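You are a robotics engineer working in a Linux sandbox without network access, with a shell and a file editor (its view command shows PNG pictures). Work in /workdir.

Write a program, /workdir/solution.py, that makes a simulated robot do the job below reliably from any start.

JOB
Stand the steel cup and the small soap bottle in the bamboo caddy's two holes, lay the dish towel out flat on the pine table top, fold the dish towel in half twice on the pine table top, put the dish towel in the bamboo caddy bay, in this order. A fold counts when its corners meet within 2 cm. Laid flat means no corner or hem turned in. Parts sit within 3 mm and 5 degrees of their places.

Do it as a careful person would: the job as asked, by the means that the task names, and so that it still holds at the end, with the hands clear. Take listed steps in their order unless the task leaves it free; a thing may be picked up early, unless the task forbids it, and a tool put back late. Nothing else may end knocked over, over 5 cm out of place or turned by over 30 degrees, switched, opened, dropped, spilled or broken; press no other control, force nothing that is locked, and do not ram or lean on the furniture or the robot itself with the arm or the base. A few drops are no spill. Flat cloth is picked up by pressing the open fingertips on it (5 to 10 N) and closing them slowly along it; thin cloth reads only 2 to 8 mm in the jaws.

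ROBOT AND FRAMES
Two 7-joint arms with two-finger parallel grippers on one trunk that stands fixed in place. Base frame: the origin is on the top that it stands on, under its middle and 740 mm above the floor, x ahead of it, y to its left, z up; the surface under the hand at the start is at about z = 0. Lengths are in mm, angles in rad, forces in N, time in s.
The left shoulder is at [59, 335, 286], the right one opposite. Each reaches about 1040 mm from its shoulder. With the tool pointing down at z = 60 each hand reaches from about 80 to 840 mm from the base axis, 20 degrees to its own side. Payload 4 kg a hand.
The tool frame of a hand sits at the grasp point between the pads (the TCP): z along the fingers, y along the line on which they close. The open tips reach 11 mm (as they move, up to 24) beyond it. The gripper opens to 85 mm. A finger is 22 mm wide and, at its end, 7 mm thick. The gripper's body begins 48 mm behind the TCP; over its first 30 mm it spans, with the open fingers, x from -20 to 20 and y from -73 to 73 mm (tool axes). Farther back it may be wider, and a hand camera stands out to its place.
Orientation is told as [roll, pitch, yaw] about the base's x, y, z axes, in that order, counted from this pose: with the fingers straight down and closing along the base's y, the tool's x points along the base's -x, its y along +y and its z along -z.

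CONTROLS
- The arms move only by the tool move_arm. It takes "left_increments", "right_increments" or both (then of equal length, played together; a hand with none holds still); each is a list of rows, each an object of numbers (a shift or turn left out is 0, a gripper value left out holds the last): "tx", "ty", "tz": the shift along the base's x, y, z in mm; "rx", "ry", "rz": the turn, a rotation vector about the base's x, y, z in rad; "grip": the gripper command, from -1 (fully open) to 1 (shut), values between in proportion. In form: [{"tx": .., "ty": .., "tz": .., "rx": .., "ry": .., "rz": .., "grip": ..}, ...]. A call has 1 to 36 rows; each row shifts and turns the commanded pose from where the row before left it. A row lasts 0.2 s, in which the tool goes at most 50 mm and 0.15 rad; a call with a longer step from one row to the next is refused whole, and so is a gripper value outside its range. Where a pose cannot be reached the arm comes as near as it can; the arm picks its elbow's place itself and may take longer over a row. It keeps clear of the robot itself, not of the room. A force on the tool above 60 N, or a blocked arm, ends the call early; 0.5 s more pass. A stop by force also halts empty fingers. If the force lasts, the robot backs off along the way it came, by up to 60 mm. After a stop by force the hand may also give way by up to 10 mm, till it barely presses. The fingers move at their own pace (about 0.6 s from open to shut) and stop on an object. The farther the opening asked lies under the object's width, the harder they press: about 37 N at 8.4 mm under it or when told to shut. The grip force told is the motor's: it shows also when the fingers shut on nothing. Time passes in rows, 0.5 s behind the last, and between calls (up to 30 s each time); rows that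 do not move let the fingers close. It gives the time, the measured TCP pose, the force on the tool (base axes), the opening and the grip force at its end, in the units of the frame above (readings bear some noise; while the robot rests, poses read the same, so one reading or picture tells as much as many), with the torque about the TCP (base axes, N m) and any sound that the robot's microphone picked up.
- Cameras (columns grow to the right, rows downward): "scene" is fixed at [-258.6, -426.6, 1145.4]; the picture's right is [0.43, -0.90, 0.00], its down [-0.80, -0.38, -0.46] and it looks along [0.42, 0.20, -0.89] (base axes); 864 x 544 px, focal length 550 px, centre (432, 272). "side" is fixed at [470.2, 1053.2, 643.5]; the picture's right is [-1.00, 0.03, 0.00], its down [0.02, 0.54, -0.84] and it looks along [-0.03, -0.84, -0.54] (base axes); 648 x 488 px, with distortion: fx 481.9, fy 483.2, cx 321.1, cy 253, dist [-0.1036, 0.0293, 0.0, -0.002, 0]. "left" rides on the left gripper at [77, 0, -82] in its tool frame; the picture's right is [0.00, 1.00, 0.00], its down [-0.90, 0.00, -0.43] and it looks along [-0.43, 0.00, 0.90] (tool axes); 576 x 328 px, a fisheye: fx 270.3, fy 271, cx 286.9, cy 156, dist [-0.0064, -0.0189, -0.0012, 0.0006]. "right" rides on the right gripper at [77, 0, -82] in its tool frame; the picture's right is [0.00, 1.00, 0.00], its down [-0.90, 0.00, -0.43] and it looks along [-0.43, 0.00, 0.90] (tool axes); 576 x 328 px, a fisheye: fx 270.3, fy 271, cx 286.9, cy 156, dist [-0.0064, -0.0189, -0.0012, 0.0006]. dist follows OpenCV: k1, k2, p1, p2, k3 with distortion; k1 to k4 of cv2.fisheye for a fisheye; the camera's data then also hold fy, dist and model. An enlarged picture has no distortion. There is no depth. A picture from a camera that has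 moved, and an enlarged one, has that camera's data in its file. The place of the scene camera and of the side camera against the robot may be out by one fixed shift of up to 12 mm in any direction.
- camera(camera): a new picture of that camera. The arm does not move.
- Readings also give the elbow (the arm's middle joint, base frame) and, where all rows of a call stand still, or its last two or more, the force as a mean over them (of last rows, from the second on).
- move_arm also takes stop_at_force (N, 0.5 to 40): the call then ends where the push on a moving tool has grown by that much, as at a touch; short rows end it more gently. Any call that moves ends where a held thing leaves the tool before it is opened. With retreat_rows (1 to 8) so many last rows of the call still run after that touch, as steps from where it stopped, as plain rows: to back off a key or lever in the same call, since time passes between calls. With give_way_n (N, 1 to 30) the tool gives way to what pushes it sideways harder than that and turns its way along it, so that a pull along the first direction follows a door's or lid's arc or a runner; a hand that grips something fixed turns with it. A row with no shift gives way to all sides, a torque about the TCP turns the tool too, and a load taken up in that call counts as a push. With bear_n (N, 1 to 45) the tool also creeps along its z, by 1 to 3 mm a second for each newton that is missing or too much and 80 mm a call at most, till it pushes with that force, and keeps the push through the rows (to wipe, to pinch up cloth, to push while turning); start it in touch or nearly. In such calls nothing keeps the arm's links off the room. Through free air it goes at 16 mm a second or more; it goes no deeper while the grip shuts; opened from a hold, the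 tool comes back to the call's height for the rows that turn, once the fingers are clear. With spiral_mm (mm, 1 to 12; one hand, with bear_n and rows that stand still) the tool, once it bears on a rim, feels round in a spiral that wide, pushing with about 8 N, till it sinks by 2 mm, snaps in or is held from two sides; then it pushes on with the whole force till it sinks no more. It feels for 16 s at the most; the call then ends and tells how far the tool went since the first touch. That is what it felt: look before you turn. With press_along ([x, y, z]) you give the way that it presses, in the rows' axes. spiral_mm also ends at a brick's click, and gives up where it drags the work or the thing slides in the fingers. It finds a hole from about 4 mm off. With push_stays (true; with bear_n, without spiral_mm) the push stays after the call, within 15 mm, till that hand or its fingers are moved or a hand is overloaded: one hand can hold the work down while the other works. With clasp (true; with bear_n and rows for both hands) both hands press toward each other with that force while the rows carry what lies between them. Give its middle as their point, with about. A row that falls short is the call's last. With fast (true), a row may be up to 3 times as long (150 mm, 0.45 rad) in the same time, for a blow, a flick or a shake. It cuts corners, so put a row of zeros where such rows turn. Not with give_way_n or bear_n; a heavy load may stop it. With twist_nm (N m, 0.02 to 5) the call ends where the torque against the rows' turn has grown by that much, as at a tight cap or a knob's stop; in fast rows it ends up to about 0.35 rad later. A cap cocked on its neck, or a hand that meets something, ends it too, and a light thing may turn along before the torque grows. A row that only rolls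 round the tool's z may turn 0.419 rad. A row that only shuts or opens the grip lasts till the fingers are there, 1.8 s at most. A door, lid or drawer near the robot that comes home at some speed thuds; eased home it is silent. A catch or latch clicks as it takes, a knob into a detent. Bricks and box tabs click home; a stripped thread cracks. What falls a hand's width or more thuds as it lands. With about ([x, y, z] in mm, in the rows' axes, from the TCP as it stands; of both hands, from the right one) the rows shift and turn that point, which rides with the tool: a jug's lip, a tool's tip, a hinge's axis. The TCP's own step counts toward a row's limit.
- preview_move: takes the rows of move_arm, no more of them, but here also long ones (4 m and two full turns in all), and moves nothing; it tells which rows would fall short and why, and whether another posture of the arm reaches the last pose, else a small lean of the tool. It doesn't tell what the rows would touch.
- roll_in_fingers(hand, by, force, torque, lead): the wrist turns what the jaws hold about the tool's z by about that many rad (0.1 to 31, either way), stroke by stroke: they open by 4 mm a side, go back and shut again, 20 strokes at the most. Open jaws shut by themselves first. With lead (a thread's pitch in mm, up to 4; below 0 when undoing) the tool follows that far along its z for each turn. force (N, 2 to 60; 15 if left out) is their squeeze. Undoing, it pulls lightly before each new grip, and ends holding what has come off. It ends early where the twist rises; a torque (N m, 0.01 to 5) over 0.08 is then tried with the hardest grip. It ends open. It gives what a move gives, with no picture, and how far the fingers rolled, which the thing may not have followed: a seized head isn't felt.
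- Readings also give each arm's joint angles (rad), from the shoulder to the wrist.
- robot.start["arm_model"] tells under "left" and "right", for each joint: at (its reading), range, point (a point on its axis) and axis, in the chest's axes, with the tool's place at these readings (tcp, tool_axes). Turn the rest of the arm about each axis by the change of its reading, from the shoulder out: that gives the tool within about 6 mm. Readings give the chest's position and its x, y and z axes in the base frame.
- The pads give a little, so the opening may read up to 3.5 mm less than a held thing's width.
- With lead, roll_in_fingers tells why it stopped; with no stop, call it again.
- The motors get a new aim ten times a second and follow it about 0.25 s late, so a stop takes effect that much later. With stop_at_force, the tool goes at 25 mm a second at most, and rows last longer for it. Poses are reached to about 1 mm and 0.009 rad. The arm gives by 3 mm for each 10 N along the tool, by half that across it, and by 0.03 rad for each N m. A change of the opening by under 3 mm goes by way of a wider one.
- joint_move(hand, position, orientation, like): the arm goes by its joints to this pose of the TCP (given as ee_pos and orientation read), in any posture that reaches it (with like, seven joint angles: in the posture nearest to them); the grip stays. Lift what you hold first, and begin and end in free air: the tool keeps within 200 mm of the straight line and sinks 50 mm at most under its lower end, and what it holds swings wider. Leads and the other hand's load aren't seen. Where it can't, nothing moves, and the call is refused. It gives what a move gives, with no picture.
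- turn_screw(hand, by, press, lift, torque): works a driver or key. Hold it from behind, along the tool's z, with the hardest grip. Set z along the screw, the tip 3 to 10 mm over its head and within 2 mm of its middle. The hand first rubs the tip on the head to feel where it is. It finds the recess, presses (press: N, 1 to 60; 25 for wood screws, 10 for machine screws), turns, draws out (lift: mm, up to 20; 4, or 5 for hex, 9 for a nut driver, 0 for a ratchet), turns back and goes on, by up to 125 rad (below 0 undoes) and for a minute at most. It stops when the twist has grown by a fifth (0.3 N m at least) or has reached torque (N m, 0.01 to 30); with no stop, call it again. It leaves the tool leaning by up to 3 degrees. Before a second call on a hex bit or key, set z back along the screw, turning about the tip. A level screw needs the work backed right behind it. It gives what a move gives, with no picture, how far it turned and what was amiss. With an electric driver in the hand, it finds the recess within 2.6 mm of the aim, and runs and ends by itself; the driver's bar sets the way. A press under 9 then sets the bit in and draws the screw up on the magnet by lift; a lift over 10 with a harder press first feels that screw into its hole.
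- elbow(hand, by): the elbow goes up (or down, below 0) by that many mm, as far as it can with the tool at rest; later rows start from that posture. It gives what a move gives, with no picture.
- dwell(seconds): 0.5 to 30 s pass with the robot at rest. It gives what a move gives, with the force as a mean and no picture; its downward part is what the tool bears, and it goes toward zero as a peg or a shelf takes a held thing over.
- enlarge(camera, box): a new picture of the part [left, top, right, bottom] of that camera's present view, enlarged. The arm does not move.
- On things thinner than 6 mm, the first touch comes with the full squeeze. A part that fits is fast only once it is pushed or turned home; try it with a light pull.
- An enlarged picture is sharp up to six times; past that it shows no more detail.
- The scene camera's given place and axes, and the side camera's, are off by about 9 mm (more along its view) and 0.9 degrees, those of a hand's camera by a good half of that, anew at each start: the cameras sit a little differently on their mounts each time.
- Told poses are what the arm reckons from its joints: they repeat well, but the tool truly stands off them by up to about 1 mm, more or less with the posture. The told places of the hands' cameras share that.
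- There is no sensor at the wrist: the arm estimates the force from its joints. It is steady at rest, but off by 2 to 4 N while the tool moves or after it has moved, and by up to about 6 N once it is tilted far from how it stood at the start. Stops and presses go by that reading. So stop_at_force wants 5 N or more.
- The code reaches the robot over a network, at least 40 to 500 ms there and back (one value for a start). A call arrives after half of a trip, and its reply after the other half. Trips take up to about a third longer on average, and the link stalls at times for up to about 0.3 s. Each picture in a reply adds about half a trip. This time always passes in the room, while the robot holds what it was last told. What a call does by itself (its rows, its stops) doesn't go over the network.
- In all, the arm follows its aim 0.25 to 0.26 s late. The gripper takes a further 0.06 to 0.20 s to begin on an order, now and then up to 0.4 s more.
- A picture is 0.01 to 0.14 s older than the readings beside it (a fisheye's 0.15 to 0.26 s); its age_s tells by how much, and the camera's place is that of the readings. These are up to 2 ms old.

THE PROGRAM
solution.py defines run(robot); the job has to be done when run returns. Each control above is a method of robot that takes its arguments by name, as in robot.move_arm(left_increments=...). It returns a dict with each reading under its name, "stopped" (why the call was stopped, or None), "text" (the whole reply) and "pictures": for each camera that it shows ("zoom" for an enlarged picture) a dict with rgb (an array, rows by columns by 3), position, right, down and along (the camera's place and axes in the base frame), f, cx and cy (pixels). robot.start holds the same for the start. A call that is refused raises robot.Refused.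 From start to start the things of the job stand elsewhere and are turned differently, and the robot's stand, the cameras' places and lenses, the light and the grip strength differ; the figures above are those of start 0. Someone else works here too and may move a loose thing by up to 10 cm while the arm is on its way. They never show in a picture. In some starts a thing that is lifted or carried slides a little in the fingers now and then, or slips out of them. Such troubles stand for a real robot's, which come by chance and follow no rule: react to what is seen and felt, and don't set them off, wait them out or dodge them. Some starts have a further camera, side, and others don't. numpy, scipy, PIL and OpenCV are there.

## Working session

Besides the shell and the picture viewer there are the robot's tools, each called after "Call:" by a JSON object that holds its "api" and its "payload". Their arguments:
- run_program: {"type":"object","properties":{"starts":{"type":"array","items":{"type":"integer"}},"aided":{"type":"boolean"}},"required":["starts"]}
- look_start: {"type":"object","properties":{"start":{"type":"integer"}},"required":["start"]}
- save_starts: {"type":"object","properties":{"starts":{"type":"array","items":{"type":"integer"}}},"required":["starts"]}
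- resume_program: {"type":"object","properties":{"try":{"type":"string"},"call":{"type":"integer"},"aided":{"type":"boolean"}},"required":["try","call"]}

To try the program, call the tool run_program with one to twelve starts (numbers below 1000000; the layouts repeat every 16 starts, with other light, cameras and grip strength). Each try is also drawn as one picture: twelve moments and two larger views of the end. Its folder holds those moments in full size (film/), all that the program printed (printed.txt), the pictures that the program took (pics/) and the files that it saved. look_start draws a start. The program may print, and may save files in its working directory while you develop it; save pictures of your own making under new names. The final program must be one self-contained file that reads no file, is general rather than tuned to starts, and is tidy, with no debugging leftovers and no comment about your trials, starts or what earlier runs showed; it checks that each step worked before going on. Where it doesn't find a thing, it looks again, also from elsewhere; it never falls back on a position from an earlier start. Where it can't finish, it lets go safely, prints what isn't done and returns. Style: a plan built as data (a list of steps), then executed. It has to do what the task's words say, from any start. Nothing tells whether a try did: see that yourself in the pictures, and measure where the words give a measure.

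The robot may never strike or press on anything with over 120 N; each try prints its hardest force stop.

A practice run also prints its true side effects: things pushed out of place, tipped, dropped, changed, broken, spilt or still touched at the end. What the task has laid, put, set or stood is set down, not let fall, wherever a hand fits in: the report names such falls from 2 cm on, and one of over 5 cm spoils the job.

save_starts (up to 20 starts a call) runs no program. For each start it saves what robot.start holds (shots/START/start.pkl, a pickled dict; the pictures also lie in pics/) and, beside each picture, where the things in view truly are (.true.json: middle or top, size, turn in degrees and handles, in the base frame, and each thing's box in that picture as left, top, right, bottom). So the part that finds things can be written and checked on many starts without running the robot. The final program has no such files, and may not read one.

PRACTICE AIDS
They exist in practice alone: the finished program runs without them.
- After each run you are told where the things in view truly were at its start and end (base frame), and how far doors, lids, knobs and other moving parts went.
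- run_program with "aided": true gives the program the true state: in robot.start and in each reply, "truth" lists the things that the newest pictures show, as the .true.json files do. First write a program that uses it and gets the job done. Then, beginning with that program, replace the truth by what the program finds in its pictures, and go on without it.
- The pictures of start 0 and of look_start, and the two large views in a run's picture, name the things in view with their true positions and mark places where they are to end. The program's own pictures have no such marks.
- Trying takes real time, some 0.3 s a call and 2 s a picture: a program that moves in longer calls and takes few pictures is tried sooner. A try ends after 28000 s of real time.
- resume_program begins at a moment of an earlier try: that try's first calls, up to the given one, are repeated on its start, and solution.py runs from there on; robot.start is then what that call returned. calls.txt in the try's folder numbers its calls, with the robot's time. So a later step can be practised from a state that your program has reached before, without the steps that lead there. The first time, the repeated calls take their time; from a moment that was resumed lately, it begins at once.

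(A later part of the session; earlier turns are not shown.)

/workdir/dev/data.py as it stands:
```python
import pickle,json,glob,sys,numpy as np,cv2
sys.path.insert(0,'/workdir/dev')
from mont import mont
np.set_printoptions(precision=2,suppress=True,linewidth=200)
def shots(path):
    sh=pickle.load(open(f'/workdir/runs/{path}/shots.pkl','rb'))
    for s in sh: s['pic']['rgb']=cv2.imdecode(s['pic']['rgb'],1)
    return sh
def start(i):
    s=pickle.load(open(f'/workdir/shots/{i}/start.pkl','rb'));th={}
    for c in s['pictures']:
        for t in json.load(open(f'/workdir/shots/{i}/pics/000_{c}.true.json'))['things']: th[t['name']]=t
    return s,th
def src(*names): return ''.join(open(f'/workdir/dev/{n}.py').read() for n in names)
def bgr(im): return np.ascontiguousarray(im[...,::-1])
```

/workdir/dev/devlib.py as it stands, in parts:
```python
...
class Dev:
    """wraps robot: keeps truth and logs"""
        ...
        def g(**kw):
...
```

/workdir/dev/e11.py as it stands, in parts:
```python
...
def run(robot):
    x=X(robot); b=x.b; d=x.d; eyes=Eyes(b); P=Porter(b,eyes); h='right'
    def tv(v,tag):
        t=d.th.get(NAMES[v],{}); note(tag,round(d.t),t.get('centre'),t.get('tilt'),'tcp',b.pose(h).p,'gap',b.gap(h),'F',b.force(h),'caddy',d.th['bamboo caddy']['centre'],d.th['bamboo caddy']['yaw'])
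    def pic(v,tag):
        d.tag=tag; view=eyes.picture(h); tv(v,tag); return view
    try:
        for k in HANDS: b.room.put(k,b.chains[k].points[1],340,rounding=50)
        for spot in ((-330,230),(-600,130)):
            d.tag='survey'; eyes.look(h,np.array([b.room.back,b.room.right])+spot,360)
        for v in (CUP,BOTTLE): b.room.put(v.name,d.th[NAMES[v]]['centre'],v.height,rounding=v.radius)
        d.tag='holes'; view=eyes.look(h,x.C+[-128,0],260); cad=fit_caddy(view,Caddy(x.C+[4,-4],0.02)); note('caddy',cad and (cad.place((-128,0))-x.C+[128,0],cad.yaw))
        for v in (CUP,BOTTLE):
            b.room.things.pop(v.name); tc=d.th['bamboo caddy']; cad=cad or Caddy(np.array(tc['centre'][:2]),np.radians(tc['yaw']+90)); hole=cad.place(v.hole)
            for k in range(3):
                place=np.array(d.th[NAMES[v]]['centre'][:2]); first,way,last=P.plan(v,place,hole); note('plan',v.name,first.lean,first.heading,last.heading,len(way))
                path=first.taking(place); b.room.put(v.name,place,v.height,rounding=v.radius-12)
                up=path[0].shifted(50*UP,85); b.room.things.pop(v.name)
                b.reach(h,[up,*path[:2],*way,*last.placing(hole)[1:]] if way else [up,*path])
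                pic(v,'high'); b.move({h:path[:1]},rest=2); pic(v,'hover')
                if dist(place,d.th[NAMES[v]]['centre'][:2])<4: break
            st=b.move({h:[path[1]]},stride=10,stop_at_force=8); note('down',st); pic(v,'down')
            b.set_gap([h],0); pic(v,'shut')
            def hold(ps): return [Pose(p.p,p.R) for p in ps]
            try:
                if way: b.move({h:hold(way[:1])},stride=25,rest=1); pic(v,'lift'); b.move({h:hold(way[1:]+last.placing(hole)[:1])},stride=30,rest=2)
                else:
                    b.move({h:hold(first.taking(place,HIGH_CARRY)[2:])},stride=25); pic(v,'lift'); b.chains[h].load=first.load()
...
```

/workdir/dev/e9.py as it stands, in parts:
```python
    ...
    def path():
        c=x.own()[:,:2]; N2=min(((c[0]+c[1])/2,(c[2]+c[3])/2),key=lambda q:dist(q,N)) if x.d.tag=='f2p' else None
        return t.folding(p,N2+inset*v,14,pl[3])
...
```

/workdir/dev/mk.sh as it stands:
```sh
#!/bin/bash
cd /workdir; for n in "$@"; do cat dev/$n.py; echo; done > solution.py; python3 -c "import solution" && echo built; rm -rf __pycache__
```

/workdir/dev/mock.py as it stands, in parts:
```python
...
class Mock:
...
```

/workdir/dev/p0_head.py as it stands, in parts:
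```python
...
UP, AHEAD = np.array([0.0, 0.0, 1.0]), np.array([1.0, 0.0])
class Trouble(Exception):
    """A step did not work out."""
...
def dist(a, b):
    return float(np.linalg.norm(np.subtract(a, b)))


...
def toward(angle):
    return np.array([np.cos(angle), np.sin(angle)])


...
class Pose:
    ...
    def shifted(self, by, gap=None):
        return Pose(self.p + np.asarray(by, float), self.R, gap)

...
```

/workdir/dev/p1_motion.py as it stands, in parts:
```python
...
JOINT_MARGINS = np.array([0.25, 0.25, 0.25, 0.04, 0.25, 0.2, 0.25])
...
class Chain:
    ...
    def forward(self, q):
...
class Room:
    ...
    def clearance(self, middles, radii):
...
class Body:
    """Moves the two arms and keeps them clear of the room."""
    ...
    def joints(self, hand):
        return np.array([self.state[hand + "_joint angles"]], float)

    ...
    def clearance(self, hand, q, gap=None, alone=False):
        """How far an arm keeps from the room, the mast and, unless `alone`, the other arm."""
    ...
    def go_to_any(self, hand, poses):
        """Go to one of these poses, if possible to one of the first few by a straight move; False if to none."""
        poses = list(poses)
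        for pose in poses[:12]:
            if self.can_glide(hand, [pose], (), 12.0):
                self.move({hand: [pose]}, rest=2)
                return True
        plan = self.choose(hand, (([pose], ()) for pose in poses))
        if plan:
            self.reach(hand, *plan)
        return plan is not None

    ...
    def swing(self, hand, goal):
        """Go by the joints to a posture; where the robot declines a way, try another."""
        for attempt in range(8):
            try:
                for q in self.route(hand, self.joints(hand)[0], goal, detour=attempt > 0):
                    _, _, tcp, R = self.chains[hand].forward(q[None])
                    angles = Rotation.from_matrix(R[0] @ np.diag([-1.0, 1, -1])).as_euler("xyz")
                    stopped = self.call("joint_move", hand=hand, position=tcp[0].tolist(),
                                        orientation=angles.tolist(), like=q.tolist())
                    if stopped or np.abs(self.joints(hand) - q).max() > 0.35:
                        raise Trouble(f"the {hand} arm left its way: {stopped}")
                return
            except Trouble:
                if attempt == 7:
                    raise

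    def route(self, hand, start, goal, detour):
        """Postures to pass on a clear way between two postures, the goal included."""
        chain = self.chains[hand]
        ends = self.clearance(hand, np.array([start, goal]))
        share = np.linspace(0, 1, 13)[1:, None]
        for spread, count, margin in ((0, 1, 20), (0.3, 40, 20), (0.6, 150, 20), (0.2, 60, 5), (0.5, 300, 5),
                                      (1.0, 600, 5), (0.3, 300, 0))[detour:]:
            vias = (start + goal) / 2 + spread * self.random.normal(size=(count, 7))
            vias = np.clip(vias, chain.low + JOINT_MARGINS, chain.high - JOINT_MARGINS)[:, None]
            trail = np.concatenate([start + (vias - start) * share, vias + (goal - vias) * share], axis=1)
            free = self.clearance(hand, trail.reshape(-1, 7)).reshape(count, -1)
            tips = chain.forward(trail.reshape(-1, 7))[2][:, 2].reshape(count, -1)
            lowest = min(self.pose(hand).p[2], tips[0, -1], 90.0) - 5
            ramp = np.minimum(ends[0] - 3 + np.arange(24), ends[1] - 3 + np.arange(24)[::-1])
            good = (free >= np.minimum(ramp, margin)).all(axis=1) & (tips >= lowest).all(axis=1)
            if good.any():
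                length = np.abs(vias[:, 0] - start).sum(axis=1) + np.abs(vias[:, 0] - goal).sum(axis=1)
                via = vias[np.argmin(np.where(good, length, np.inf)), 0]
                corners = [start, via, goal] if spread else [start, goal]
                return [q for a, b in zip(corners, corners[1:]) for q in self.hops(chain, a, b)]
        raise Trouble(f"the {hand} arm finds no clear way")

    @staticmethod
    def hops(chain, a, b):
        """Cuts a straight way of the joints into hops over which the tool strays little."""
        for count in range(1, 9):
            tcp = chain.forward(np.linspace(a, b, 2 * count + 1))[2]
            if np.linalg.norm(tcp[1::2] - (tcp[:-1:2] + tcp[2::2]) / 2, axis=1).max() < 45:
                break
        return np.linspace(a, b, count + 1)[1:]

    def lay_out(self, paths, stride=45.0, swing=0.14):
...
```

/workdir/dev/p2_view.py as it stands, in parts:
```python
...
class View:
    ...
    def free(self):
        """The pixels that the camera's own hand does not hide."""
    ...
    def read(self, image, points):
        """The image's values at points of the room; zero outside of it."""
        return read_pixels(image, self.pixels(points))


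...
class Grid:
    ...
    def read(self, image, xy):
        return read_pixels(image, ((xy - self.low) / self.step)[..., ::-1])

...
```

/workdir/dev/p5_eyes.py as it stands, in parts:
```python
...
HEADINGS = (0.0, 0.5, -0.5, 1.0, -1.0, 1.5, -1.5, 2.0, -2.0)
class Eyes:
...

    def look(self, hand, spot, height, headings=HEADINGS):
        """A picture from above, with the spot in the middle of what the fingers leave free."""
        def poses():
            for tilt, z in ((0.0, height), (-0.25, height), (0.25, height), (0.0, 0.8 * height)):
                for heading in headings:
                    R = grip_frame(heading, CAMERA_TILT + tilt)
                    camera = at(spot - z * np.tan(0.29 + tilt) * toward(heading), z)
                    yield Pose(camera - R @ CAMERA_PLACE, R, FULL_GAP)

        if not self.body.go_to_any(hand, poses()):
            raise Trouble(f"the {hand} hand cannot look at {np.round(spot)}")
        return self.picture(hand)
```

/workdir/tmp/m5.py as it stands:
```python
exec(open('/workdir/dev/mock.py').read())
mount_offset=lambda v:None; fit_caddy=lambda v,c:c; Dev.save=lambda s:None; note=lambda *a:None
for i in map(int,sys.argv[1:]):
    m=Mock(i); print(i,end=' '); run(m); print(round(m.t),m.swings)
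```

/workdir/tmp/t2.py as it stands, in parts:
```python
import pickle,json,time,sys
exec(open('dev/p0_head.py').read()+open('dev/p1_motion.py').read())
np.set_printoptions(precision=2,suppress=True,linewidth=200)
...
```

```bash
cd /workdir; python3 - <<'E'
p='dev/p1_motion.py'; s=open(p).read()
a=s.index('    def route(self'); b=s.index('    @staticmethod\n    def hops')
s=s[:a]+'''    def route(self, hand, start, goal, detour):
        """Postures to pass on a clear way between two postures, the goal included."""
        chain, ends = self.chains[hand], np.array([start, goal])
        at_ends, lowest = self.clearance(hand, ends) - 3, min(*chain.forward(ends)[2][:, 2], 90.0) - 5

        def clear(a, b, margin, steps=12):
            trail = np.linspace(*np.broadcast_arrays(a, b), steps, axis=1).reshape(-1, 7)
            needed = np.minimum((at_ends + 12 * np.linalg.norm(trail[:, None] - ends, axis=-1)).min(axis=1), margin)
            good = (self.clearance(hand, trail) >= needed) & (chain.forward(trail)[2][:, 2] >= lowest)
            return good.reshape(-1, steps).all(axis=1)

        if not detour and clear(ends[:1], ends[1:], 15, 24)[0]:
            return self.hops(chain, start, goal)
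        for spread, count, margin in ((0.25, 100, 15), (0.5, 300, 15), (0.3, 300, 5), (0.7, 800, 5), (0.5, 800, 0)):
            vias = start + (goal - start) * self.random.random((count, 1)) + spread * self.random.normal(size=(count, 7))
            vias = np.clip(vias, chain.low + JOINT_MARGINS, chain.high - JOINT_MARGINS)
            vias = vias[clear(vias, vias, margin, 1)]
            firsts, lasts = (vias[clear(end, vias, margin)] for end in ends)
            ways = np.array([(start, a, b, goal) for a, b in product(firsts[:100], lasts[:100])]).reshape(-1, 4, 7)
            legs = np.linalg.norm(np.diff(ways, axis=1), axis=-1)
            ways = ways[np.argsort((legs + (legs > 0)).sum(axis=1))[:300]]
            for way in ways[clear(ways[:, 1], ways[:, 2], margin)]:
                if clear(way[:-1], way[1:], margin - 3, 30).all():
                    return [q for a, b in zip(way, way[1:]) if dist(a, b) for q in self.hops(chain, a, b)]
        raise Trouble(f"the {hand} arm finds no clear way")

'''+s[b:]
s=s.replace("""        return np.linspace(a, b, count + 1)[1:]""","""        return list(np.linspace(a, b, count + 1)[1:])""")
s=s.replace("""        for attempt in range(8):
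            try:""","""        for attempt in range(6):
            try:""").replace("if attempt == 7:","if attempt == 5:")
open(p,'w').write(s)
E
dev/mk.sh p0_head p1_motion p2_view p3_find p4_cloth p5_eyes p6_vessel p7_towel devlib xlib e11; time python3 tmp/m5.py $(seq 0 15)
```

```text
built
0 75 8
1 54 2
2 73 7
3 82 10
4 TROUBLE the right arm finds no clear way
44 10
5 59 3
6 67 6
7 53 10
8 67 6
9 60 3
10 82 10
11 19 1
12 65 5
13 TROUBLE the right hand has no room at [ 180. -670.  173.]
14 2
14 95 13
15 94 13
real	0m46.400s
user	0m45.359s
sys	0m1.238s
```

```bash
cd /workdir; cat > tmp/m6.py <<'E'
exec(open('/workdir/dev/mock.py').read())
mount_offset=lambda v:None; fit_caddy=lambda v,c:c; Dev.save=lambda s:None; note=lambda *a:print('   ',*a) if a[0] in('plan','TROUBLE') else None
sw=Body.swing
def swing(s,h,g):
    n=s.robot.r.swings; q=s.joints(h)[0]; print(s.robot.tag,'swing',q.round(1),'->',g.round(1),'cl',s.clearance(h,np.array([q,g])).round(),end=' '); sw(s,h,g); print(s.robot.r.swings-n)
Body.swing=swing
for i in map(int,sys.argv[1:]):
    m=Mock(i); print('==',i); run(m); print(round(m.t),m.swings)
E
python3 tmp/m6.py 4 15 3 0
```

```text
== 4
survey swing [ 0.6  0.5 -0.1  1.5  0.1  1.2  2.5] -> [-0.7 -0.4  0.3  2.4 -0.4  1.1  1.7] cl [-15.  12.] 3
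survey swing [-0.7 -0.4  0.2  2.4 -0.4  1.1  1.6] -> [-1.1 -0.3  1.6  2.1  0.   1.4  2.6] cl [36. 15.] 4
holes swing [-1.3 -0.3  1.4  2.2  0.   1.4  2.6] -> [-2.6 -1.   1.5  2.2  0.8  1.7  2.6] cl [26. 47.] 3
    plan steel cup 0.9 -2.094395102393195 -2.094395102393195 3
holes swing [-2.7 -1.   1.5  2.3  0.8  1.7  2.6] -> [-0.4  0.9 -1.2  2.3  0.7  1.7  2.7] cl [47. 25.] TROUBLE the right arm finds no clear way
44 10
== 15
survey swing [-0.5  0.6 -1.2  1.5  0.5  1.4  2.4] -> [-0.7 -0.4  0.2  2.5 -0.4  0.9  1.1] cl [-5. 49.] 3
survey swing [-0.7 -0.4  0.   2.5 -0.4  0.8  1. ] -> [-2.4  0.   0.1  2.2 -0.3  1.4  2.6] cl [49. 45.] 2
holes swing [-2.4  0.   0.   2.2 -0.3  1.3  2.5] -> [-0.1  1.  -1.6  2.2  0.9  1.7  2.7] cl [27. 49.] 4
    plan steel cup 0.3 -2.8797932657906435 -2.617993877991494 3
holes swing [-0.1  1.  -1.6  2.2  0.9  1.7  2.7] -> [-0.1  0.1  0.6  2.3  0.2  0.9 -2.3] cl [49. 53.] 3
    plan soap bottle 0.0 -0.2617993877991478 -0.2617993877991478 3
done swing [ 0.5  0.2  0.3  2.2  0.   1.1 -2.8] -> [-1.   0.5 -0.8  1.7  0.4  1.1 -0.1] cl [58. 20.] 1
94 13
== 3
survey swing [-0.6  0.2  0.2  1.9 -0.   1.  -2.3] -> [-0.7 -0.4  0.2  2.5 -0.4  0.9  1.1] cl [-11.  49.] 1
survey swing [-0.7 -0.4  0.   2.5 -0.4  0.8  1. ] -> [-2.4  0.   0.1  2.2 -0.3  1.4  2.6] cl [49. 44.] 2
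holes swing [-2.4  0.   0.   2.2 -0.3  1.3  2.5] -> [-0.1  1.  -1.6  2.2  0.9  1.7  2.7] cl [27. 50.] 3
    plan steel cup 0.3 -1.308996938995746 -1.5707963267948957 3
holes swing [-0.1  1.  -1.6  2.2  0.9  1.7  2.7] -> [-0.4  0.4 -0.2  2.   0.5  0.8 -1.5] cl [50. 45.] 3
    plan soap bottle 0.0 0.5235987755983009 0.26179938779915135 3
done swing [ 0.2  0.1 -0.3  2.3  0.4  0.9 -2.3] -> [-1.7  0.2 -1.   2.1  0.2  0.9  1.1] cl [61. 20.] 1
82 10
== 0
survey swing [ 2.5 -0.7  1.4  1.7  0.7  1.6  2. ] -> [-0.6 -0.4  0.2  2.4 -0.3  0.8  1. ] cl [-27.  49.] 3
holes swing [-0.7 -0.4  0.7  2.2  0.1  1.2  1.4] -> [ 0.9  0.3  0.   2.2  0.4  1.  -2.6] cl [27. 55.] 2
    plan steel cup 0.3 -1.0471975511965965 -1.5707963267948957 3
holes swing [ 0.9  0.3  0.   2.2  0.4  1.  -2.6] -> [-0.5  0.5 -0.4  1.7  0.6  0.8 -1.2] cl [55. 25.] 2
    plan soap bottle 0.0 -0.2617993877991478 -0.2617993877991478 3
done swing [ 0.2  0.1 -0.3  2.3  0.4  0.9 -2.3] -> [-2.4  0.4 -1.7  2.2  0.5  1.   0.2] cl [61. 28.] 1
75 8
```

```bash
cd /workdir; python3 - <<'E'
p='dev/p1_motion.py'; s=open(p).read()
s=s.replace("for pose in poses[:12]:","for pose in poses[:32]:")
open(p,'w').write(s)
p='dev/p5_eyes.py'; s=open(p).read()
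s=s.replace('''    def look(self, hand, spot, height, headings=HEADINGS):
        """A picture from above, with the spot in the middle of what the fingers leave free."""
''','''    def look_round(self, hand, spot, height):
        """A picture from above, taken from the side that leaves the arm most at ease."""
        shoulder = self.body.chains[hand].points[1, :2]
        headings = sorted(np.arange(-np.pi, np.pi, np.pi / 8),
                          key=lambda h: abs(dist(spot - (0.3 * height + 170) * toward(h), shoulder) - 430))
        return self.look(hand, spot, height, headings[:8])

    def look(self, hand, spot, height, headings=HEADINGS):
        """A picture from above, with the spot in the middle of what the fingers leave free."""
''')
open(p,'w').write(s)
p='dev/e11.py'; s=open(p).read()
s=s.replace('eyes.look(','eyes.look_round(').replace("up=path[0].shifted(50*UP,85)","up=path[0].shifted(20*UP,85)").replace("pic(v,'high'); ","")
open(p,'w').write(s)
E
dev/mk.sh p0_head p1_motion p2_view p3_find p4_cloth p5_eyes p6_vessel p7_towel devlib xlib e11; time python3 tmp/m5.py $(seq 0 15)
```

```text
built
0 77 8
1 57 3
2 67 6
3 60 4
4 85 10
5 59 3
6 69 6
7 62 13
8 64 5
9 25 2
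10 61 4
11 25 2
12 56 2
13 69 6
14 52 1
15 69 6
real	0m47.570s
user	0m47.234s
sys	0m0.522s
```

Call:
{"api": "run_program", "payload": {"starts": [0,1,2,4,5,7,9,11,12,13,14,15], "aided": true}}

```text
start 0: the program ran to its end; ended at 96 s after 49 calls; force stops 0; side effects: none; picture: runs/012_start0/film.png
truly, at the start (base frame, mm): steel brush cup middle [531.0, -520.0, 43.0], turned -88.0 degrees; small soap bottle middle [174.0, -535.0, 59.0], turned -99.0 degrees; dish towel middle [457.0, 392.0, 24.0], its own corners [[326.0, 427.0, 3.0], [436.0, 393.0, 2.0], [599.0, 332.0, 15.0], [430.0, 287.0, 1.0]], 24% lying open; pine table top top [348.0, -25.0, 0.0], turned -90.0 degrees; bamboo caddy bay top [444.0, -345.0, 6.0], turned -90.0 degrees; bamboo caddy middle [408.0, -345.0, 20.0], turned -90.0 degrees
truly, at the end (base frame, mm): steel brush cup middle [278.0, -296.0, 49.0], turned -118.0 degrees; small soap bottle middle [278.0, -390.0, 65.0], turned -84.0 degrees; dish towel middle [457.0, 392.0, 24.0], its own corners [[326.0, 427.0, 3.0], [436.0, 393.0, 2.0], [599.0, 332.0, 15.0], [430.0, 287.0, 1.0]], 24% lying open; pine table top top [348.0, -25.0, 0.0], turned -90.0 degrees; bamboo caddy bay top [444.0, -345.0, 6.0], turned -90.0 degrees; bamboo caddy middle [407.0, -345.0, 20.0], turned -90.0 degrees

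start 1: the program ran to its end; ended at 76 s after 45 calls; force stops 0; side effects: none; picture: runs/012_start1/film.png
truly, at the start (base frame, mm): steel brush cup middle [255.0, -636.0, 43.0], turned -173.0 degrees; small soap bottle middle [391.0, -652.0, 59.0], turned 114.0 degrees; dish towel middle [516.0, 309.0, 19.0], its own corners [[417.0, 399.0, 6.0], [515.0, 321.0, 1.0], [626.0, 209.0, 2.0], [508.0, 268.0, 6.0]], 24% lying open; pine table top top [348.0, -125.0, 0.0], turned -90.0 degrees; bamboo caddy bay top [444.0, -445.0, 6.0], turned -90.0 degrees; bamboo caddy middle [408.0, -445.0, 20.0], turned -90.0 degrees
truly, at the end (base frame, mm): steel brush cup middle [280.0, -396.0, 49.0], turned -113.0 degrees; small soap bottle middle [279.0, -491.0, 65.0], turned 99.0 degrees; dish towel middle [516.0, 309.0, 19.0], its own corners [[417.0, 399.0, 6.0], [515.0, 321.0, 1.0], [626.0, 209.0, 2.0], [508.0, 268.0, 6.0]], 24% lying open; pine table top top [348.0, -125.0, 0.0], turned -90.0 degrees; bamboo caddy bay top [444.0, -445.0, 6.0], turned -90.0 degrees; bamboo caddy middle [408.0, -445.0, 20.0], turned -90.0 degrees

start 2: the program ran to its end; ended at 115 s after 47 calls; force stops 0; side effects: none; picture: runs/012_start2/film.png
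truly, at the start (base frame, mm): steel brush cup middle [405.0, -625.0, 43.0], turned -160.0 degrees; small soap bottle middle [73.0, -646.0, 59.0], turned 32.0 degrees; dish towel middle [489.0, 345.0, 28.0], its own corners [[371.0, 369.0, 2.0], [468.0, 346.0, 1.0], [609.0, 317.0, 2.0], [500.0, 234.0, 1.0]], 20% lying open; pine table top top [348.0, -125.0, 0.0], turned -90.0 degrees; bamboo caddy bay top [444.0, -445.0, 6.0], turned -90.0 degrees; bamboo caddy middle [408.0, -445.0, 20.0], turned -90.0 degrees
truly, at the end (base frame, mm): steel brush cup middle [279.0, -396.0, 49.0], turned -99.0 degrees; small soap bottle middle [279.0, -491.0, 65.0], turned 2.0 degrees; dish towel middle [489.0, 345.0, 28.0], its own corners [[371.0, 369.0, 2.0], [468.0, 346.0, 1.0], [609.0, 317.0, 2.0], [500.0, 234.0, 1.0]], 20% lying open; pine table top top [348.0, -125.0, 0.0], turned -90.0 degrees; bamboo caddy bay top [444.0, -445.0, 6.0], turned -90.0 degrees; bamboo caddy middle [408.0, -445.0, 20.0], turned -90.0 degrees

start 4: the program ran to its end; ended at 51 s after 19 calls; force stops 0; side effects: none; picture: runs/012_start4/film.png
truly, at the start (base frame, mm): steel brush cup middle [207.0, -421.0, 43.0], turned 118.0 degrees; small soap bottle middle [376.0, -436.0, 59.0], turned 106.0 degrees; dish towel middle [361.0, 504.0, 26.0], its own corners [[234.0, 499.0, 4.0], [341.0, 495.0, 1.0], [491.0, 505.0, 13.0], [338.0, 408.0, 1.0]], 24% lying open; pine table top top [298.0, 75.0, 0.0], turned -90.0 degrees; bamboo caddy bay top [394.0, -245.0, 6.0], turned -90.0 degrees; bamboo caddy middle [358.0, -245.0, 20.0], turned -90.0 degrees
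truly, at the end (base frame, mm): steel brush cup middle [202.0, -429.0, 43.0], turned 118.0 degrees; small soap bottle middle [376.0, -436.0, 59.0], turned 106.0 degrees; dish towel middle [361.0, 504.0, 26.0], its own corners [[234.0, 499.0, 4.0], [341.0, 495.0, 1.0], [491.0, 505.0, 13.0], [338.0, 408.0, 1.0]], 24% lying open; pine table top top [298.0, 75.0, 0.0], turned -90.0 degrees; bamboo caddy bay top [394.0, -245.0, 6.0], turned -90.0 degrees; bamboo caddy middle [358.0, -245.0, 20.0], turned -90.0 degrees

start 5: the program ran to its end; ended at 68 s after 44 calls; force stops 0; side effects: none; picture: runs/012_start5/film.png
truly, at the start (base frame, mm): steel brush cup middle [511.0, -624.0, 43.0], turned -83.0 degrees; small soap bottle middle [326.0, -639.0, 59.0], turned 171.0 degrees; dish towel middle [491.0, 305.0, 20.0], its own corners [[368.0, 355.0, 2.0], [486.0, 304.0, 1.0], [605.0, 238.0, 3.0], [468.0, 216.0, 1.0]], 22% lying open; pine table top top [348.0, -125.0, 0.0], turned -90.0 degrees; bamboo caddy bay top [444.0, -445.0, 6.0], turned -90.0 degrees; bamboo caddy middle [408.0, -445.0, 20.0], turned -90.0 degrees
truly, at the end (base frame, mm): steel brush cup middle [279.0, -396.0, 49.0], turned -26.0 degrees; small soap bottle middle [279.0, -491.0, 65.0], turned 171.0 degrees; dish towel middle [491.0, 305.0, 20.0], its own corners [[368.0, 355.0, 2.0], [486.0, 304.0, 1.0], [605.0, 238.0, 3.0], [468.0, 216.0, 1.0]], 22% lying open; pine table top top [348.0, -125.0, 0.0], turned -90.0 degrees; bamboo caddy bay top [444.0, -445.0, 6.0], turned -90.0 degrees; bamboo caddy middle [408.0, -445.0, 20.0], turned -90.0 degrees

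start 7: the program ran to its end; ended at 65 s after 29 calls; force stops 0; side effects: brush cup is still touched; picture: runs/012_start7/film.png
truly, at the start (base frame, mm): steel brush cup middle [27.0, -491.0, 43.0], turned 131.0 degrees; small soap bottle middle [339.0, -553.0, 59.0], turned -56.0 degrees; dish towel middle [340.0, 351.0, 18.0], its own corners [[250.0, 429.0, 4.0], [339.0, 354.0, 1.0], [435.0, 242.0, 2.0], [289.0, 250.0, 1.0]], 22% lying open; pine table top top [248.0, -25.0, 0.0], turned -90.0 degrees; bamboo caddy bay top [344.0, -345.0, 6.0], turned -90.0 degrees; bamboo caddy middle [308.0, -345.0, 20.0], turned -90.0 degrees
truly, at the end (base frame, mm): steel brush cup middle [27.0, -491.0, 43.0], turned 131.0 degrees; small soap bottle middle [339.0, -553.0, 59.0], turned -56.0 degrees; dish towel middle [340.0, 351.0, 18.0], its own corners [[250.0, 429.0, 4.0], [339.0, 354.0, 1.0], [435.0, 242.0, 2.0], [289.0, 250.0, 1.0]], 22% lying open; pine table top top [248.0, -25.0, 0.0], turned -90.0 degrees; bamboo caddy bay top [344.0, -345.0, 6.0], turned -90.0 degrees; bamboo caddy middle [308.0, -345.0, 20.0], turned -90.0 degrees

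start 9: the program ran to its end; ended at 72 s after 42 calls; force stops 0; side effects: none; picture: runs/012_start9/film.png
truly, at the start (base frame, mm): steel brush cup middle [116.0, -709.0, 43.0], turned 132.0 degrees; small soap bottle middle [87.0, -630.0, 59.0], turned -88.0 degrees; dish towel middle [354.0, 263.0, 22.0], its own corners [[267.0, 357.0, 4.0], [348.0, 280.0, 1.0], [461.0, 167.0, 1.0], [325.0, 212.0, 1.0]], 22% lying open; pine table top top [298.0, -175.0, 0.0], turned -90.0 degrees; bamboo caddy bay top [394.0, -495.0, 6.0], turned -90.0 degrees; bamboo caddy middle [358.0, -495.0, 20.0], turned -90.0 degrees
truly, at the end (base frame, mm): steel brush cup middle [228.0, -448.0, 49.0], turned -93.0 degrees; small soap bottle middle [228.0, -541.0, 65.0], turned -88.0 degrees; dish towel middle [354.0, 263.0, 22.0], its own corners [[267.0, 357.0, 4.0], [348.0, 280.0, 1.0], [461.0, 167.0, 1.0], [325.0, 212.0, 1.0]], 22% lying open; pine table top top [298.0, -175.0, 0.0], turned -90.0 degrees; bamboo caddy bay top [393.0, -496.0, 6.0], turned -90.0 degrees; bamboo caddy middle [357.0, -496.0, 20.0], turned -90.0 degrees

start 11: the program ran to its end; ended at 38 s after 19 calls; force stops 0; side effects: brush cup is still touched; picture: runs/012_start11/film.png
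truly, at the start (base frame, mm): steel brush cup middle [53.0, -721.0, 43.0], turned 136.0 degrees; small soap bottle middle [68.0, -603.0, 59.0], turned -151.0 degrees; dish towel middle [374.0, 259.0, 18.0], its own corners [[271.0, 342.0, 3.0], [371.0, 271.0, 2.0], [511.0, 176.0, 1.0], [317.0, 121.0, 1.0]], 29% lying open; pine table top top [298.0, -175.0, 0.0], turned -90.0 degrees; bamboo caddy bay top [394.0, -495.0, 6.0], turned -90.0 degrees; bamboo caddy middle [358.0, -495.0, 20.0], turned -90.0 degrees
truly, at the end (base frame, mm): steel brush cup middle [54.0, -721.0, 182.0], turned 135.0 degrees; small soap bottle middle [68.0, -603.0, 59.0], turned -151.0 degrees; dish towel middle [374.0, 259.0, 18.0], its own corners [[271.0, 342.0, 3.0], [371.0, 271.0, 2.0], [511.0, 176.0, 1.0], [317.0, 121.0, 1.0]], 29% lying open; pine table top top [298.0, -175.0, 0.0], turned -90.0 degrees; bamboo caddy bay top [394.0, -495.0, 6.0], turned -90.0 degrees; bamboo caddy middle [358.0, -495.0, 20.0], turned -90.0 degrees

start 12: the program ran to its end; ended at 78 s after 43 calls; force stops 0; side effects: none; picture: runs/012_start12/film.png
truly, at the start (base frame, mm): steel brush cup middle [400.0, -443.0, 43.0], turned -71.0 degrees; small soap bottle middle [196.0, -406.0, 59.0], turned 54.0 degrees; dish towel middle [541.0, 448.0, 26.0], its own corners [[407.0, 469.0, 5.0], [528.0, 453.0, 1.0], [681.0, 418.0, 2.0], [549.0, 363.0, 1.0]], 21% lying open; pine table top top [348.0, 75.0, 0.0], turned -90.0 degrees; bamboo caddy bay top [444.0, -245.0, 6.0], turned -90.0 degrees; bamboo caddy middle [408.0, -245.0, 20.0], turned -90.0 degrees
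truly, at the end (base frame, mm): steel brush cup middle [280.0, -194.0, 49.0], turned -71.0 degrees; small soap bottle middle [281.0, -289.0, 65.0], turned 53.0 degrees; dish towel middle [541.0, 448.0, 26.0], its own corners [[407.0, 469.0, 5.0], [528.0, 453.0, 1.0], [681.0, 418.0, 2.0], [549.0, 363.0, 1.0]], 21% lying open; pine table top top [348.0, 75.0, 0.0], turned -90.0 degrees; bamboo caddy bay top [445.0, -245.0, 6.0], turned -90.0 degrees; bamboo caddy middle [408.0, -245.0, 20.0], turned -90.0 degrees

start 13: the program ran to its end; ended at 79 s after 47 calls; force stops 0; side effects: none; picture: runs/012_start13/film.png
truly, at the start (base frame, mm): steel brush cup middle [180.0, -670.0, 43.0], turned 61.0 degrees; small soap bottle middle [11.0, -613.0, 59.0], turned 10.0 degrees; dish towel middle [433.0, 198.0, 19.0], its own corners [[332.0, 275.0, 1.0], [429.0, 205.0, 1.0], [572.0, 125.0, 1.0], [436.0, 136.0, 1.0]], 25% lying open; pine table top top [298.0, -175.0, 0.0], turned -90.0 degrees; bamboo caddy bay top [394.0, -495.0, 6.0], turned -90.0 degrees; bamboo caddy middle [358.0, -495.0, 20.0], turned -90.0 degrees
truly, at the end (base frame, mm): steel brush cup middle [231.0, -444.0, 49.0], turned 136.0 degrees; small soap bottle middle [230.0, -540.0, 65.0], turned 10.0 degrees; dish towel middle [433.0, 198.0, 19.0], its own corners [[332.0, 275.0, 1.0], [429.0, 205.0, 1.0], [572.0, 125.0, 1.0], [436.0, 136.0, 1.0]], 25% lying open; pine table top top [298.0, -175.0, 0.0], turned -90.0 degrees; bamboo caddy bay top [395.0, -495.0, 6.0], turned -90.0 degrees; bamboo caddy middle [358.0, -495.0, 20.0], turned -90.0 degrees

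start 14: the program ran to its end; ended at 86 s after 45 calls; force stops 0; side effects: none; picture: runs/012_start14/film.png
truly, at the start (base frame, mm): steel brush cup middle [190.0, -455.0, 43.0], turned -100.0 degrees; small soap bottle middle [418.0, -464.0, 59.0], turned -103.0 degrees; dish towel middle [415.0, 440.0, 26.0], its own corners [[283.0, 442.0, 3.0], [406.0, 467.0, 1.0], [548.0, 437.0, 4.0], [418.0, 376.0, 4.0]], 20% lying open; pine table top top [348.0, 25.0, 0.0], turned -90.0 degrees; bamboo caddy bay top [444.0, -295.0, 6.0], turned -90.0 degrees; bamboo caddy middle [408.0, -295.0, 20.0], turned -90.0 degrees
truly, at the end (base frame, mm): steel brush cup middle [280.0, -246.0, 49.0], turned -25.0 degrees; small soap bottle middle [281.0, -340.0, 65.0], turned -148.0 degrees; dish towel middle [415.0, 440.0, 26.0], its own corners [[283.0, 442.0, 3.0], [406.0, 467.0, 1.0], [548.0, 437.0, 4.0], [418.0, 376.0, 4.0]], 20% lying open; pine table top top [348.0, 25.0, 0.0], turned -90.0 degrees; bamboo caddy bay top [445.0, -295.0, 6.0], turned -90.0 degrees; bamboo caddy middle [408.0, -295.0, 20.0], turned -90.0 degrees

start 15: the program ran to its end; ended at 79 s after 48 calls; force stops 0; side effects: none; picture: runs/012_start15/film.png
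truly, at the start (base frame, mm): steel brush cup middle [182.0, -513.0, 43.0], turned 127.0 degrees; small soap bottle middle [444.0, -543.0, 59.0], turned 71.0 degrees; dish towel middle [414.0, 397.0, 24.0], its own corners [[281.0, 395.0, 4.0], [380.0, 393.0, 1.0], [564.0, 409.0, 1.0], [423.0, 323.0, 1.0]], 21% lying open; pine table top top [348.0, -25.0, 0.0], turned -90.0 degrees; bamboo caddy bay top [444.0, -345.0, 6.0], turned -90.0 degrees; bamboo caddy middle [408.0, -345.0, 20.0], turned -90.0 degrees
truly, at the end (base frame, mm): steel brush cup middle [280.0, -294.0, 49.0], turned 142.0 degrees; small soap bottle middle [280.0, -389.0, 65.0], turned 41.0 degrees; dish towel middle [414.0, 397.0, 24.0], its own corners [[281.0, 395.0, 4.0], [380.0, 393.0, 1.0], [564.0, 409.0, 1.0], [423.0, 323.0, 1.0]], 21% lying open; pine table top top [348.0, -25.0, 0.0], turned -90.0 degrees; bamboo caddy bay top [444.0, -345.0, 6.0], turned -90.0 degrees; bamboo caddy middle [408.0, -345.0, 20.0], turned -90.0 degrees
```

```bash
cd /workdir; for i in 4 7 11 0 2 9; do echo == $i; cat runs/012_start$i/printed.txt; cut -c1-330 runs/012_start$i/notes.txt; done; grep -h caddy\ \( runs/012*/notes.txt; grep -c spiral runs/012*/notes.txt
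```

```text
== 4
caddy (array([-0.00831134, -0.4481781 ]), -0.002446115901854471)
plan steel cup 0.9 -2.094395102393195 -2.094395102393195 3
hover 44 [207.0, -421.0, 43.0] 0 tcp [ 207.1 -421.3  123.2] gap 85.0 F [-0.3 -2.3  2. ] caddy [358.0, -245.0, 20.0] -90.0
down None
down 47 [207.0, -421.0, 43.0] 0 tcp [ 206.7 -420.6   69.8] gap 85.0 F [-1.1 -2.2  1.6] caddy [358.0, -245.0, 20.0] -90.0
shut 49 [206.0, -421.0, 43.0] 0 tcp [ 206.6 -420.6   70.2] gap 53.9 F [-0.8 -1.9  1.8] caddy [358.0, -245.0, 20.0] -90.0
TROUBLE stopped in row 4 (right hand): the held thing left the tool; the commanded pose is now the measured one
lost 51 [202.0, -429.0, 43.0] 0 tcp [ 207.  -421.1  123.9] gap 0.0 F [ 0.  -0.8 -0.2] caddy [358.0, -245.0, 20.0] -90.0
lost 51 234 499 4|341 495 1|491 505 13|338 408 1 o 0.24 top 82 s 107 151 182 138
lost 51 [202.0, -429.0, 43.0] 0 tcp [ 207.  -421.1  123.9] gap 0.0 F [ 0.  -0.8 -0.2] caddy [358.0, -245.0, 20.0] -90.0
== 7
caddy (array([0.45451315, 1.10721279]), 0.004089183344692614)
plan steel cup 0.9 2.8797932657906475 2.0943951023931984 0
hover 60 [27.0, -491.0, 43.0] 0 tcp [  26.8 -490.7  123.2] gap 85.2 F [-2.6  1.6  0.9] caddy [308.0, -345.0, 20.0] -90.0
down None
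down 62 [27.0, -491.0, 43.0] 0 tcp [  27.  -491.4   69.8] gap 85.2 F [-0.4  0.5  0.4] caddy [308.0, -345.0, 20.0] -90.0
shut 64 [27.0, -491.0, 43.0] 0 tcp [  26.9 -491.4   69.8] gap 54.0 F [-1.3  0.5  0.9] caddy [308.0, -345.0, 20.0] -90.0
TROUBLE the right arm would touch something near [  27. -491.  210.]
lost 64 [27.0, -491.0, 43.0] 0 tcp [  26.9 -491.4   69.8] gap 54.0 F [-1.3  0.5  0.9] caddy [308.0, -345.0, 20.0] -90.0
lost 64 250 429 4|339 354 1|435 242 2|289 250 1 o 0.22 top 62 s 116 148 146 183
lost 64 [27.0, -491.0, 43.0] 0 tcp [  26.9 -491.4   69.8] gap 54.0 F [-1.3  0.5  0.9] caddy [308.0, -345.0, 20.0] -90.0
== 11
caddy (array([-0.65466885,  0.28066258]), -0.0007850853709214812)
plan steel cup -0.3 0.7853981633974505 0.26179938779915135 0
hover 30 [53.0, -721.0, 43.0] 0 tcp [  52.6 -721.   123. ] gap 85.1 F [-0.7  0.  -1.4] caddy [358.0, -495.0, 20.0] -90.0
down None
down 33 [53.0, -721.0, 43.0] 0 tcp [  53.3 -720.8   70.1] gap 85.1 F [-1.7  1.  -0.3] caddy [358.0, -495.0, 20.0] -90.0
shut 35 [54.0, -721.0, 43.0] 0 tcp [  53.4 -720.8   70.4] gap 54.7 F [-1.1  0.9 -0.6] caddy [358.0, -495.0, 20.0] -90.0
lift 37 [53.0, -721.0, 182.0] 0 tcp [  53.1 -720.9  210.4] gap 54.7 F [-0.3 -1.1 -1.7] caddy [358.0, -495.0, 20.0] -90.0
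TROUBLE the right hand has no room at [ 229. -445.  210.]
lost 37 [54.0, -721.0, 182.0] 0 tcp [  53.1 -720.9  210.4] gap 54.7 F [-0.3 -1.1 -1.7] caddy [358.0, -495.0, 20.0] -90.0
lost 37 271 342 3|371 271 2|511 176 1|317 121 1 o 0.29 top 62 s 123 169 202 226
lost 37 [54.0, -721.0, 182.0] 0 tcp [  53.1 -720.9  210.4] gap 54.7 F [-0.3 -1.1 -1.7] caddy [358.0, -495.0, 20.0] -90.0
== 0
caddy (array([-0.49537092,  0.14681871]), 0.0046269614339683185)
plan steel cup 0.3 -1.0471975511965965 -1.5707963267948957 3
hover 40 [531.0, -520.0, 43.0] 0 tcp [ 530.8 -519.2  123.1] gap 85.3 F [0.7 0.2 0.4] caddy [408.0, -345.0, 20.0] -90.0
down None
down 44 [531.0, -520.0, 43.0] 0 tcp [ 530.8 -520.    70.3] gap 85.3 F [-0.5  1.1  1.8] caddy [408.0, -345.0, 20.0] -90.0
shut 46 [530.0, -520.0, 43.0] 0 tcp [ 530.7 -520.4   70.3] gap 54.8 F [0.7 0.3 1.1] caddy [408.0, -345.0, 20.0] -90.0
lift 49 [531.0, -520.0, 96.0] 0 tcp [ 531.4 -520.   123.6] gap 54.8 F [ 0.7 -0.4  0.5] caddy [408.0, -345.0, 20.0] -90.0
over 54 [277.0, -297.0, 98.0] 0 tcp [ 278.9 -295.9  124.4] gap 54.8 F [-0.5 -0.1 -0.5] caddy [408.0, -345.0, 20.0] -90.0
ins 58 [278.0, -296.0, 49.0] 0 tcp [ 279.5 -294.3   75.3] gap 54.8 F [1.3 0.3 1. ] caddy [407.0, -345.0, 20.0] -90.0
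stopped in row 11 (right hand): the force on the tool changed by as much as was asked; the commanded pose now lies on the row's line, as far along as the tool got
in 58 [278.0, -296.0, 49.0] 0 tcp [ 279.5 -294.3   75.3] gap 54.8 F [1.3 0.3 1. ] caddy [407.0, -345.0, 20.0] -90.0
done 63 [278.0, -296.0, 49.0] 0 tcp [ 278.7 -293.7  129. ] gap 84.7 F [ 0.1  0.9 -0.1] caddy [407.0, -345.0, 20.0] -90.0
plan soap bottle 0.3 -2.8797932657906435 -2.617993877991494 3
hover 71 [174.0, -535.0, 59.0] 0 tcp [ 174.5 -534.8  156.4] gap 84.7 F [-0.6  0.1  1. ] caddy [407.0, -345.0, 20.0] -90.0
down None
down 76 [174.0, -535.0, 59.0] 0 tcp [ 174.  -534.6   77.3] gap 84.7 F [-0.2 -0.4  1.3] caddy [407.0, -345.0, 20.0] -90.0
shut 78 [173.0, -532.0, 59.0] 0 tcp [ 174.1 -534.1   77.7] gap 40.9 F [ 0.  -0.2  1.1] caddy [407.0, -345.0, 20.0] -90.0
lift 81 [173.0, -533.0, 112.0] 0 tcp [ 174.2 -535.1  131.5] gap 40.9 F [ 0.   0.7 -1. ] caddy [407.0, -345.0, 20.0] -90.0
over 85 [277.0, -389.0, 113.0] 0 tcp [ 278.8 -390.1  131.5] gap 40.9 F [ 0.1  0.  -0.8] caddy [407.0, -345.0, 20.0] -90.0
ins 89 [278.0, -390.0, 65.0] 0 tcp [ 280.1 -390.7   83.5] gap 40.9 F [0.4 0.8 0.8] caddy [407.0, -345.0, 20.0] -90.0
stopped in row 11 (right hand): the force on the tool changed by as much as was asked; the commanded pose now lies on the row's line, as far along as the tool got
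in 89 [278.0, -390.0, 65.0] 0 tcp [ 280.1 -390.7   83.5] gap 40.9 F [0.4 0.8 0.8] caddy [407.0, -345.0, 20.0] -90.0
done 94 [278.0, -390.0, 65.0] 0 tcp [ 280.  -390.1  162.6] gap 84.7 F [ 1.1 -0.1 -0.3] caddy [407.0, -345.0, 20.0] -90.0
== 2
caddy (array([-1.42091097, -1.56516793]), -0.0047809367289010545)
plan steel cup 0.3 0.26179938779915135 1.3089969389957492 3
hover 56 [405.0, -625.0, 43.0] 0 tcp [ 405.5 -624.6  123.1] gap 85.3 F [ 1.5 -1.1  1. ] caddy [408.0, -445.0, 20.0] -90.0
down None
down 59 [405.0, -625.0, 43.0] 0 tcp [ 405.  -625.6   70.3] gap 85.3 F [2.  0.  0.6] caddy [408.0, -445.0, 20.0] -90.0
shut 62 [405.0, -626.0, 43.0] 0 tcp [ 404.8 -625.5   70.5] gap 54.8 F [ 1.8 -0.5  0.8] caddy [408.0, -445.0, 20.0] -90.0
lift 64 [406.0, -625.0, 96.0] 0 tcp [ 406.  -625.1  124.3] gap 54.8 F [ 0.9 -0.5 -0.9] caddy [408.0, -445.0, 20.0] -90.0
over 69 [279.0, -397.0, 95.0] 0 tcp [ 278.6 -396.1  122.7] gap 54.8 F [ 1.2 -1.3 -0.8] caddy [408.0, -445.0, 20.0] -90.0
ins 73 [279.0, -397.0, 49.0] 0 tcp [ 279.  -396.2   76.2] gap 54.8 F [0.9 0.1 0.2] caddy [408.0, -445.0, 20.0] -90.0
stopped in row 11 (right hand): the force on the tool changed by as much as was asked; the commanded pose now lies on the row's line, as far along as the tool got
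in 73 [279.0, -397.0, 49.0] 0 tcp [ 279.  -396.2   76.2] gap 54.8 F [0.9 0.1 0.2] caddy [408.0, -445.0, 20.0] -90.0
done 79 [279.0, -396.0, 49.0] 0 tcp [ 278.  -396.2  129.4] gap 85.3 F [ 0.7 -0.9  0. ] caddy [408.0, -445.0, 20.0] -90.0
plan soap bottle -0.3 0.7853981633974505 0.26179938779915135 3
hover 88 [73.0, -646.0, 59.0] 0 tcp [  73.7 -646.   156.5] gap 85.3 F [ 0.2 -0.6  0. ] caddy [408.0, -445.0, 20.0] -90.0
down None
down 92 [73.0, -646.0, 59.0] 0 tcp [  72.1 -646.2   77.9] gap 85.3 F [ 0.1 -0.9 -0.1] caddy [408.0, -445.0, 20.0] -90.0
shut 95 [73.0, -646.0, 59.0] 0 tcp [  72.1 -646.3   78.2] gap 40.9 F [ 0.3 -1.9 -0.1] caddy [408.0, -445.0, 20.0] -90.0
lift 98 [74.0, -645.0, 113.0] 0 tcp [  73.2 -645.3  131.7] gap 40.9 F [ 0.9  0.4 -1. ] caddy [408.0, -445.0, 20.0] -90.0
over 102 [279.0, -491.0, 113.0] 0 tcp [ 278.1 -491.5  132.6] gap 40.9 F [ 0.1 -1.1 -2.6] caddy [408.0, -445.0, 20.0] -90.0
ins 106 [278.0, -491.0, 65.0] 0 tcp [ 277.7 -491.5   84.2] gap 40.9 F [-0.1 -0.4  0.7] caddy [408.0, -445.0, 20.0] -90.0
stopped in row 11 (right hand): the force on the tool changed by as much as was asked; the commanded pose now lies on the row's line, as far along as the tool got
in 106 [278.0, -491.0, 65.0] 0 tcp [ 277.7 -491.5   84.2] gap 40.9 F [-0.1 -0.4  0.7] caddy [408.0, -445.0, 20.0] -90.0
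done 112 [279.0, -491.0, 65.0] 0 tcp [ 278.2 -491.5  161.8] gap 85.3 F [ 0.8 -1.1  0.2] caddy [408.0, -445.0, 20.0] -90.0
== 9
caddy (array([-2.07512914, -2.07289761]), -0.0019109969657906518)
plan steel cup 0.3 -1.0471975511965965 1.3089969389957492 3
hover 21 [116.0, -709.0, 43.0] 0 tcp [ 116.5 -708.1  122.9] gap 85.2 F [-2.6 -0.3  0.3] caddy [358.0, -495.0, 20.0] -90.0
down None
down 24 [116.0, -709.0, 43.0] 0 tcp [ 116.5 -709.    70.6] gap 85.2 F [-0.8 -0.9  1.8] caddy [358.0, -495.0, 20.0] -90.0
shut 27 [116.0, -708.0, 43.0] 0 tcp [ 116.  -708.7   70.7] gap 54.1 F [-0.8  0.7  1. ] caddy [358.0, -495.0, 20.0] -90.0
lift 29 [116.0, -708.0, 96.0] 0 tcp [ 116.5 -709.   124. ] gap 54.1 F [-0.2  0.8 -1.7] caddy [358.0, -495.0, 20.0] -90.0
over 35 [228.0, -449.0, 96.0] 0 tcp [ 227.9 -447.4  124.1] gap 54.1 F [-0.3 -1.5 -0.4] caddy [358.0, -495.0, 20.0] -90.0
ins 38 [228.0, -448.0, 49.0] 0 tcp [ 227.8 -447.    76.7] gap 54.1 F [-0.2 -0.3  2. ] caddy [357.0, -496.0, 20.0] -90.0
stopped in row 11 (right hand): the force on the tool changed by as much as was asked; the commanded pose now lies on the row's line, as far along as the tool got
in 38 [228.0, -448.0, 49.0] 0 tcp [ 227.8 -447.    76.7] gap 54.1 F [-0.2 -0.3  2. ] caddy [357.0, -496.0, 20.0] -90.0
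done 43 [228.0, -449.0, 49.0] 0 tcp [ 227.5 -446.8  128.5] gap 85.2 F [ 1.4 -1.4 -0.1] caddy [357.0, -496.0, 20.0] -90.0
plan soap bottle 0.0 -0.5235987755982974 -0.5235987755982974 3
hover 50 [87.0, -630.0, 59.0] 0 tcp [  87.1 -629.2  155.6] gap 85.2 F [-0.6  0.2  1.4] caddy [357.0, -496.0, 20.0] -90.0
down None
down 55 [87.0, -630.0, 59.0] 0 tcp [  86.7 -630.8   77.6] gap 85.2 F [-2.3  0.6  0.7] caddy [357.0, -496.0, 20.0] -90.0
shut 57 [87.0, -630.0, 59.0] 0 tcp [  87.1 -630.8   77.9] gap 40.8 F [-1.8  0.5  0.4] caddy [357.0, -496.0, 20.0] -90.0
lift 59 [87.0, -629.0, 113.0] 0 tcp [  87.4 -629.7  132.1] gap 40.8 F [-0.6  0.  -1.4] caddy [357.0, -496.0, 20.0] -90.0
over 62 [227.0, -541.0, 113.0] 1 tcp [ 227.2 -541.8  131.6] gap 40.8 F [ 0.  -0.1 -1.7] caddy [357.0, -496.0, 20.0] -90.0
ins 66 [228.0, -541.0, 65.0] 0 tcp [ 228.9 -541.9   84.1] gap 40.8 F [-0.8  0.3  0.6] caddy [357.0, -496.0, 20.0] -90.0
stopped in row 11 (right hand): the force on the tool changed by as much as was asked; the commanded pose now lies on the row's line, as far along as the tool got
in 66 [228.0, -541.0, 65.0] 0 tcp [ 228.9 -541.9   84.1] gap 40.8 F [-0.8  0.3  0.6] caddy [357.0, -496.0, 20.0] -90.0
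done 71 [228.0, -541.0, 65.0] 0 tcp [ 228.5 -542.1  162. ] gap 85.2 F [ 0.2 -0.5 -0.8] caddy [357.0, -496.0, 20.0] -90.0
caddy (array([-0.49537092,  0.14681871]), 0.0046269614339683185)
caddy (array([-0.45170277, -0.69676702]), 0.0028343371786063686)
caddy (array([-0.65466885,  0.28066258]), -0.0007850853709214812)
caddy (array([0.17327906, 1.65210585]), 0.005201425192510494)
caddy (array([-0.13897836,  0.25097889]), 0.0016165277907150932)
caddy (array([ 0.29255294, -0.663319  ]), 0.0020610625031469744)
caddy (array([-0.19905593,  0.59292083]), 0.0003733525014761553)
caddy (array([-1.42091097, -1.56516793]), -0.0047809367289010545)
caddy (array([-0.00831134, -0.4481781 ]), -0.002446115901854471)
caddy (array([-1.83957462, -0.68781771]), 0.001961994106247503)
caddy (array([0.45451315, 1.10721279]), 0.004089183344692614)
caddy (array([-2.07512914, -2.07289761]), -0.0019109969657906518)
runs/012_start0/notes.txt:0
runs/012_start1/notes.txt:0
runs/012_start11/notes.txt:0
runs/012_start12/notes.txt:0
runs/012_start13/notes.txt:0
runs/012_start14/notes.txt:0
runs/012_start15/notes.txt:0
runs/012_start2/notes.txt:0
runs/012_start4/notes.txt:0
runs/012_start5/notes.txt:0
runs/012_start7/notes.txt:0
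runs/012_start9/notes.txt:0
```

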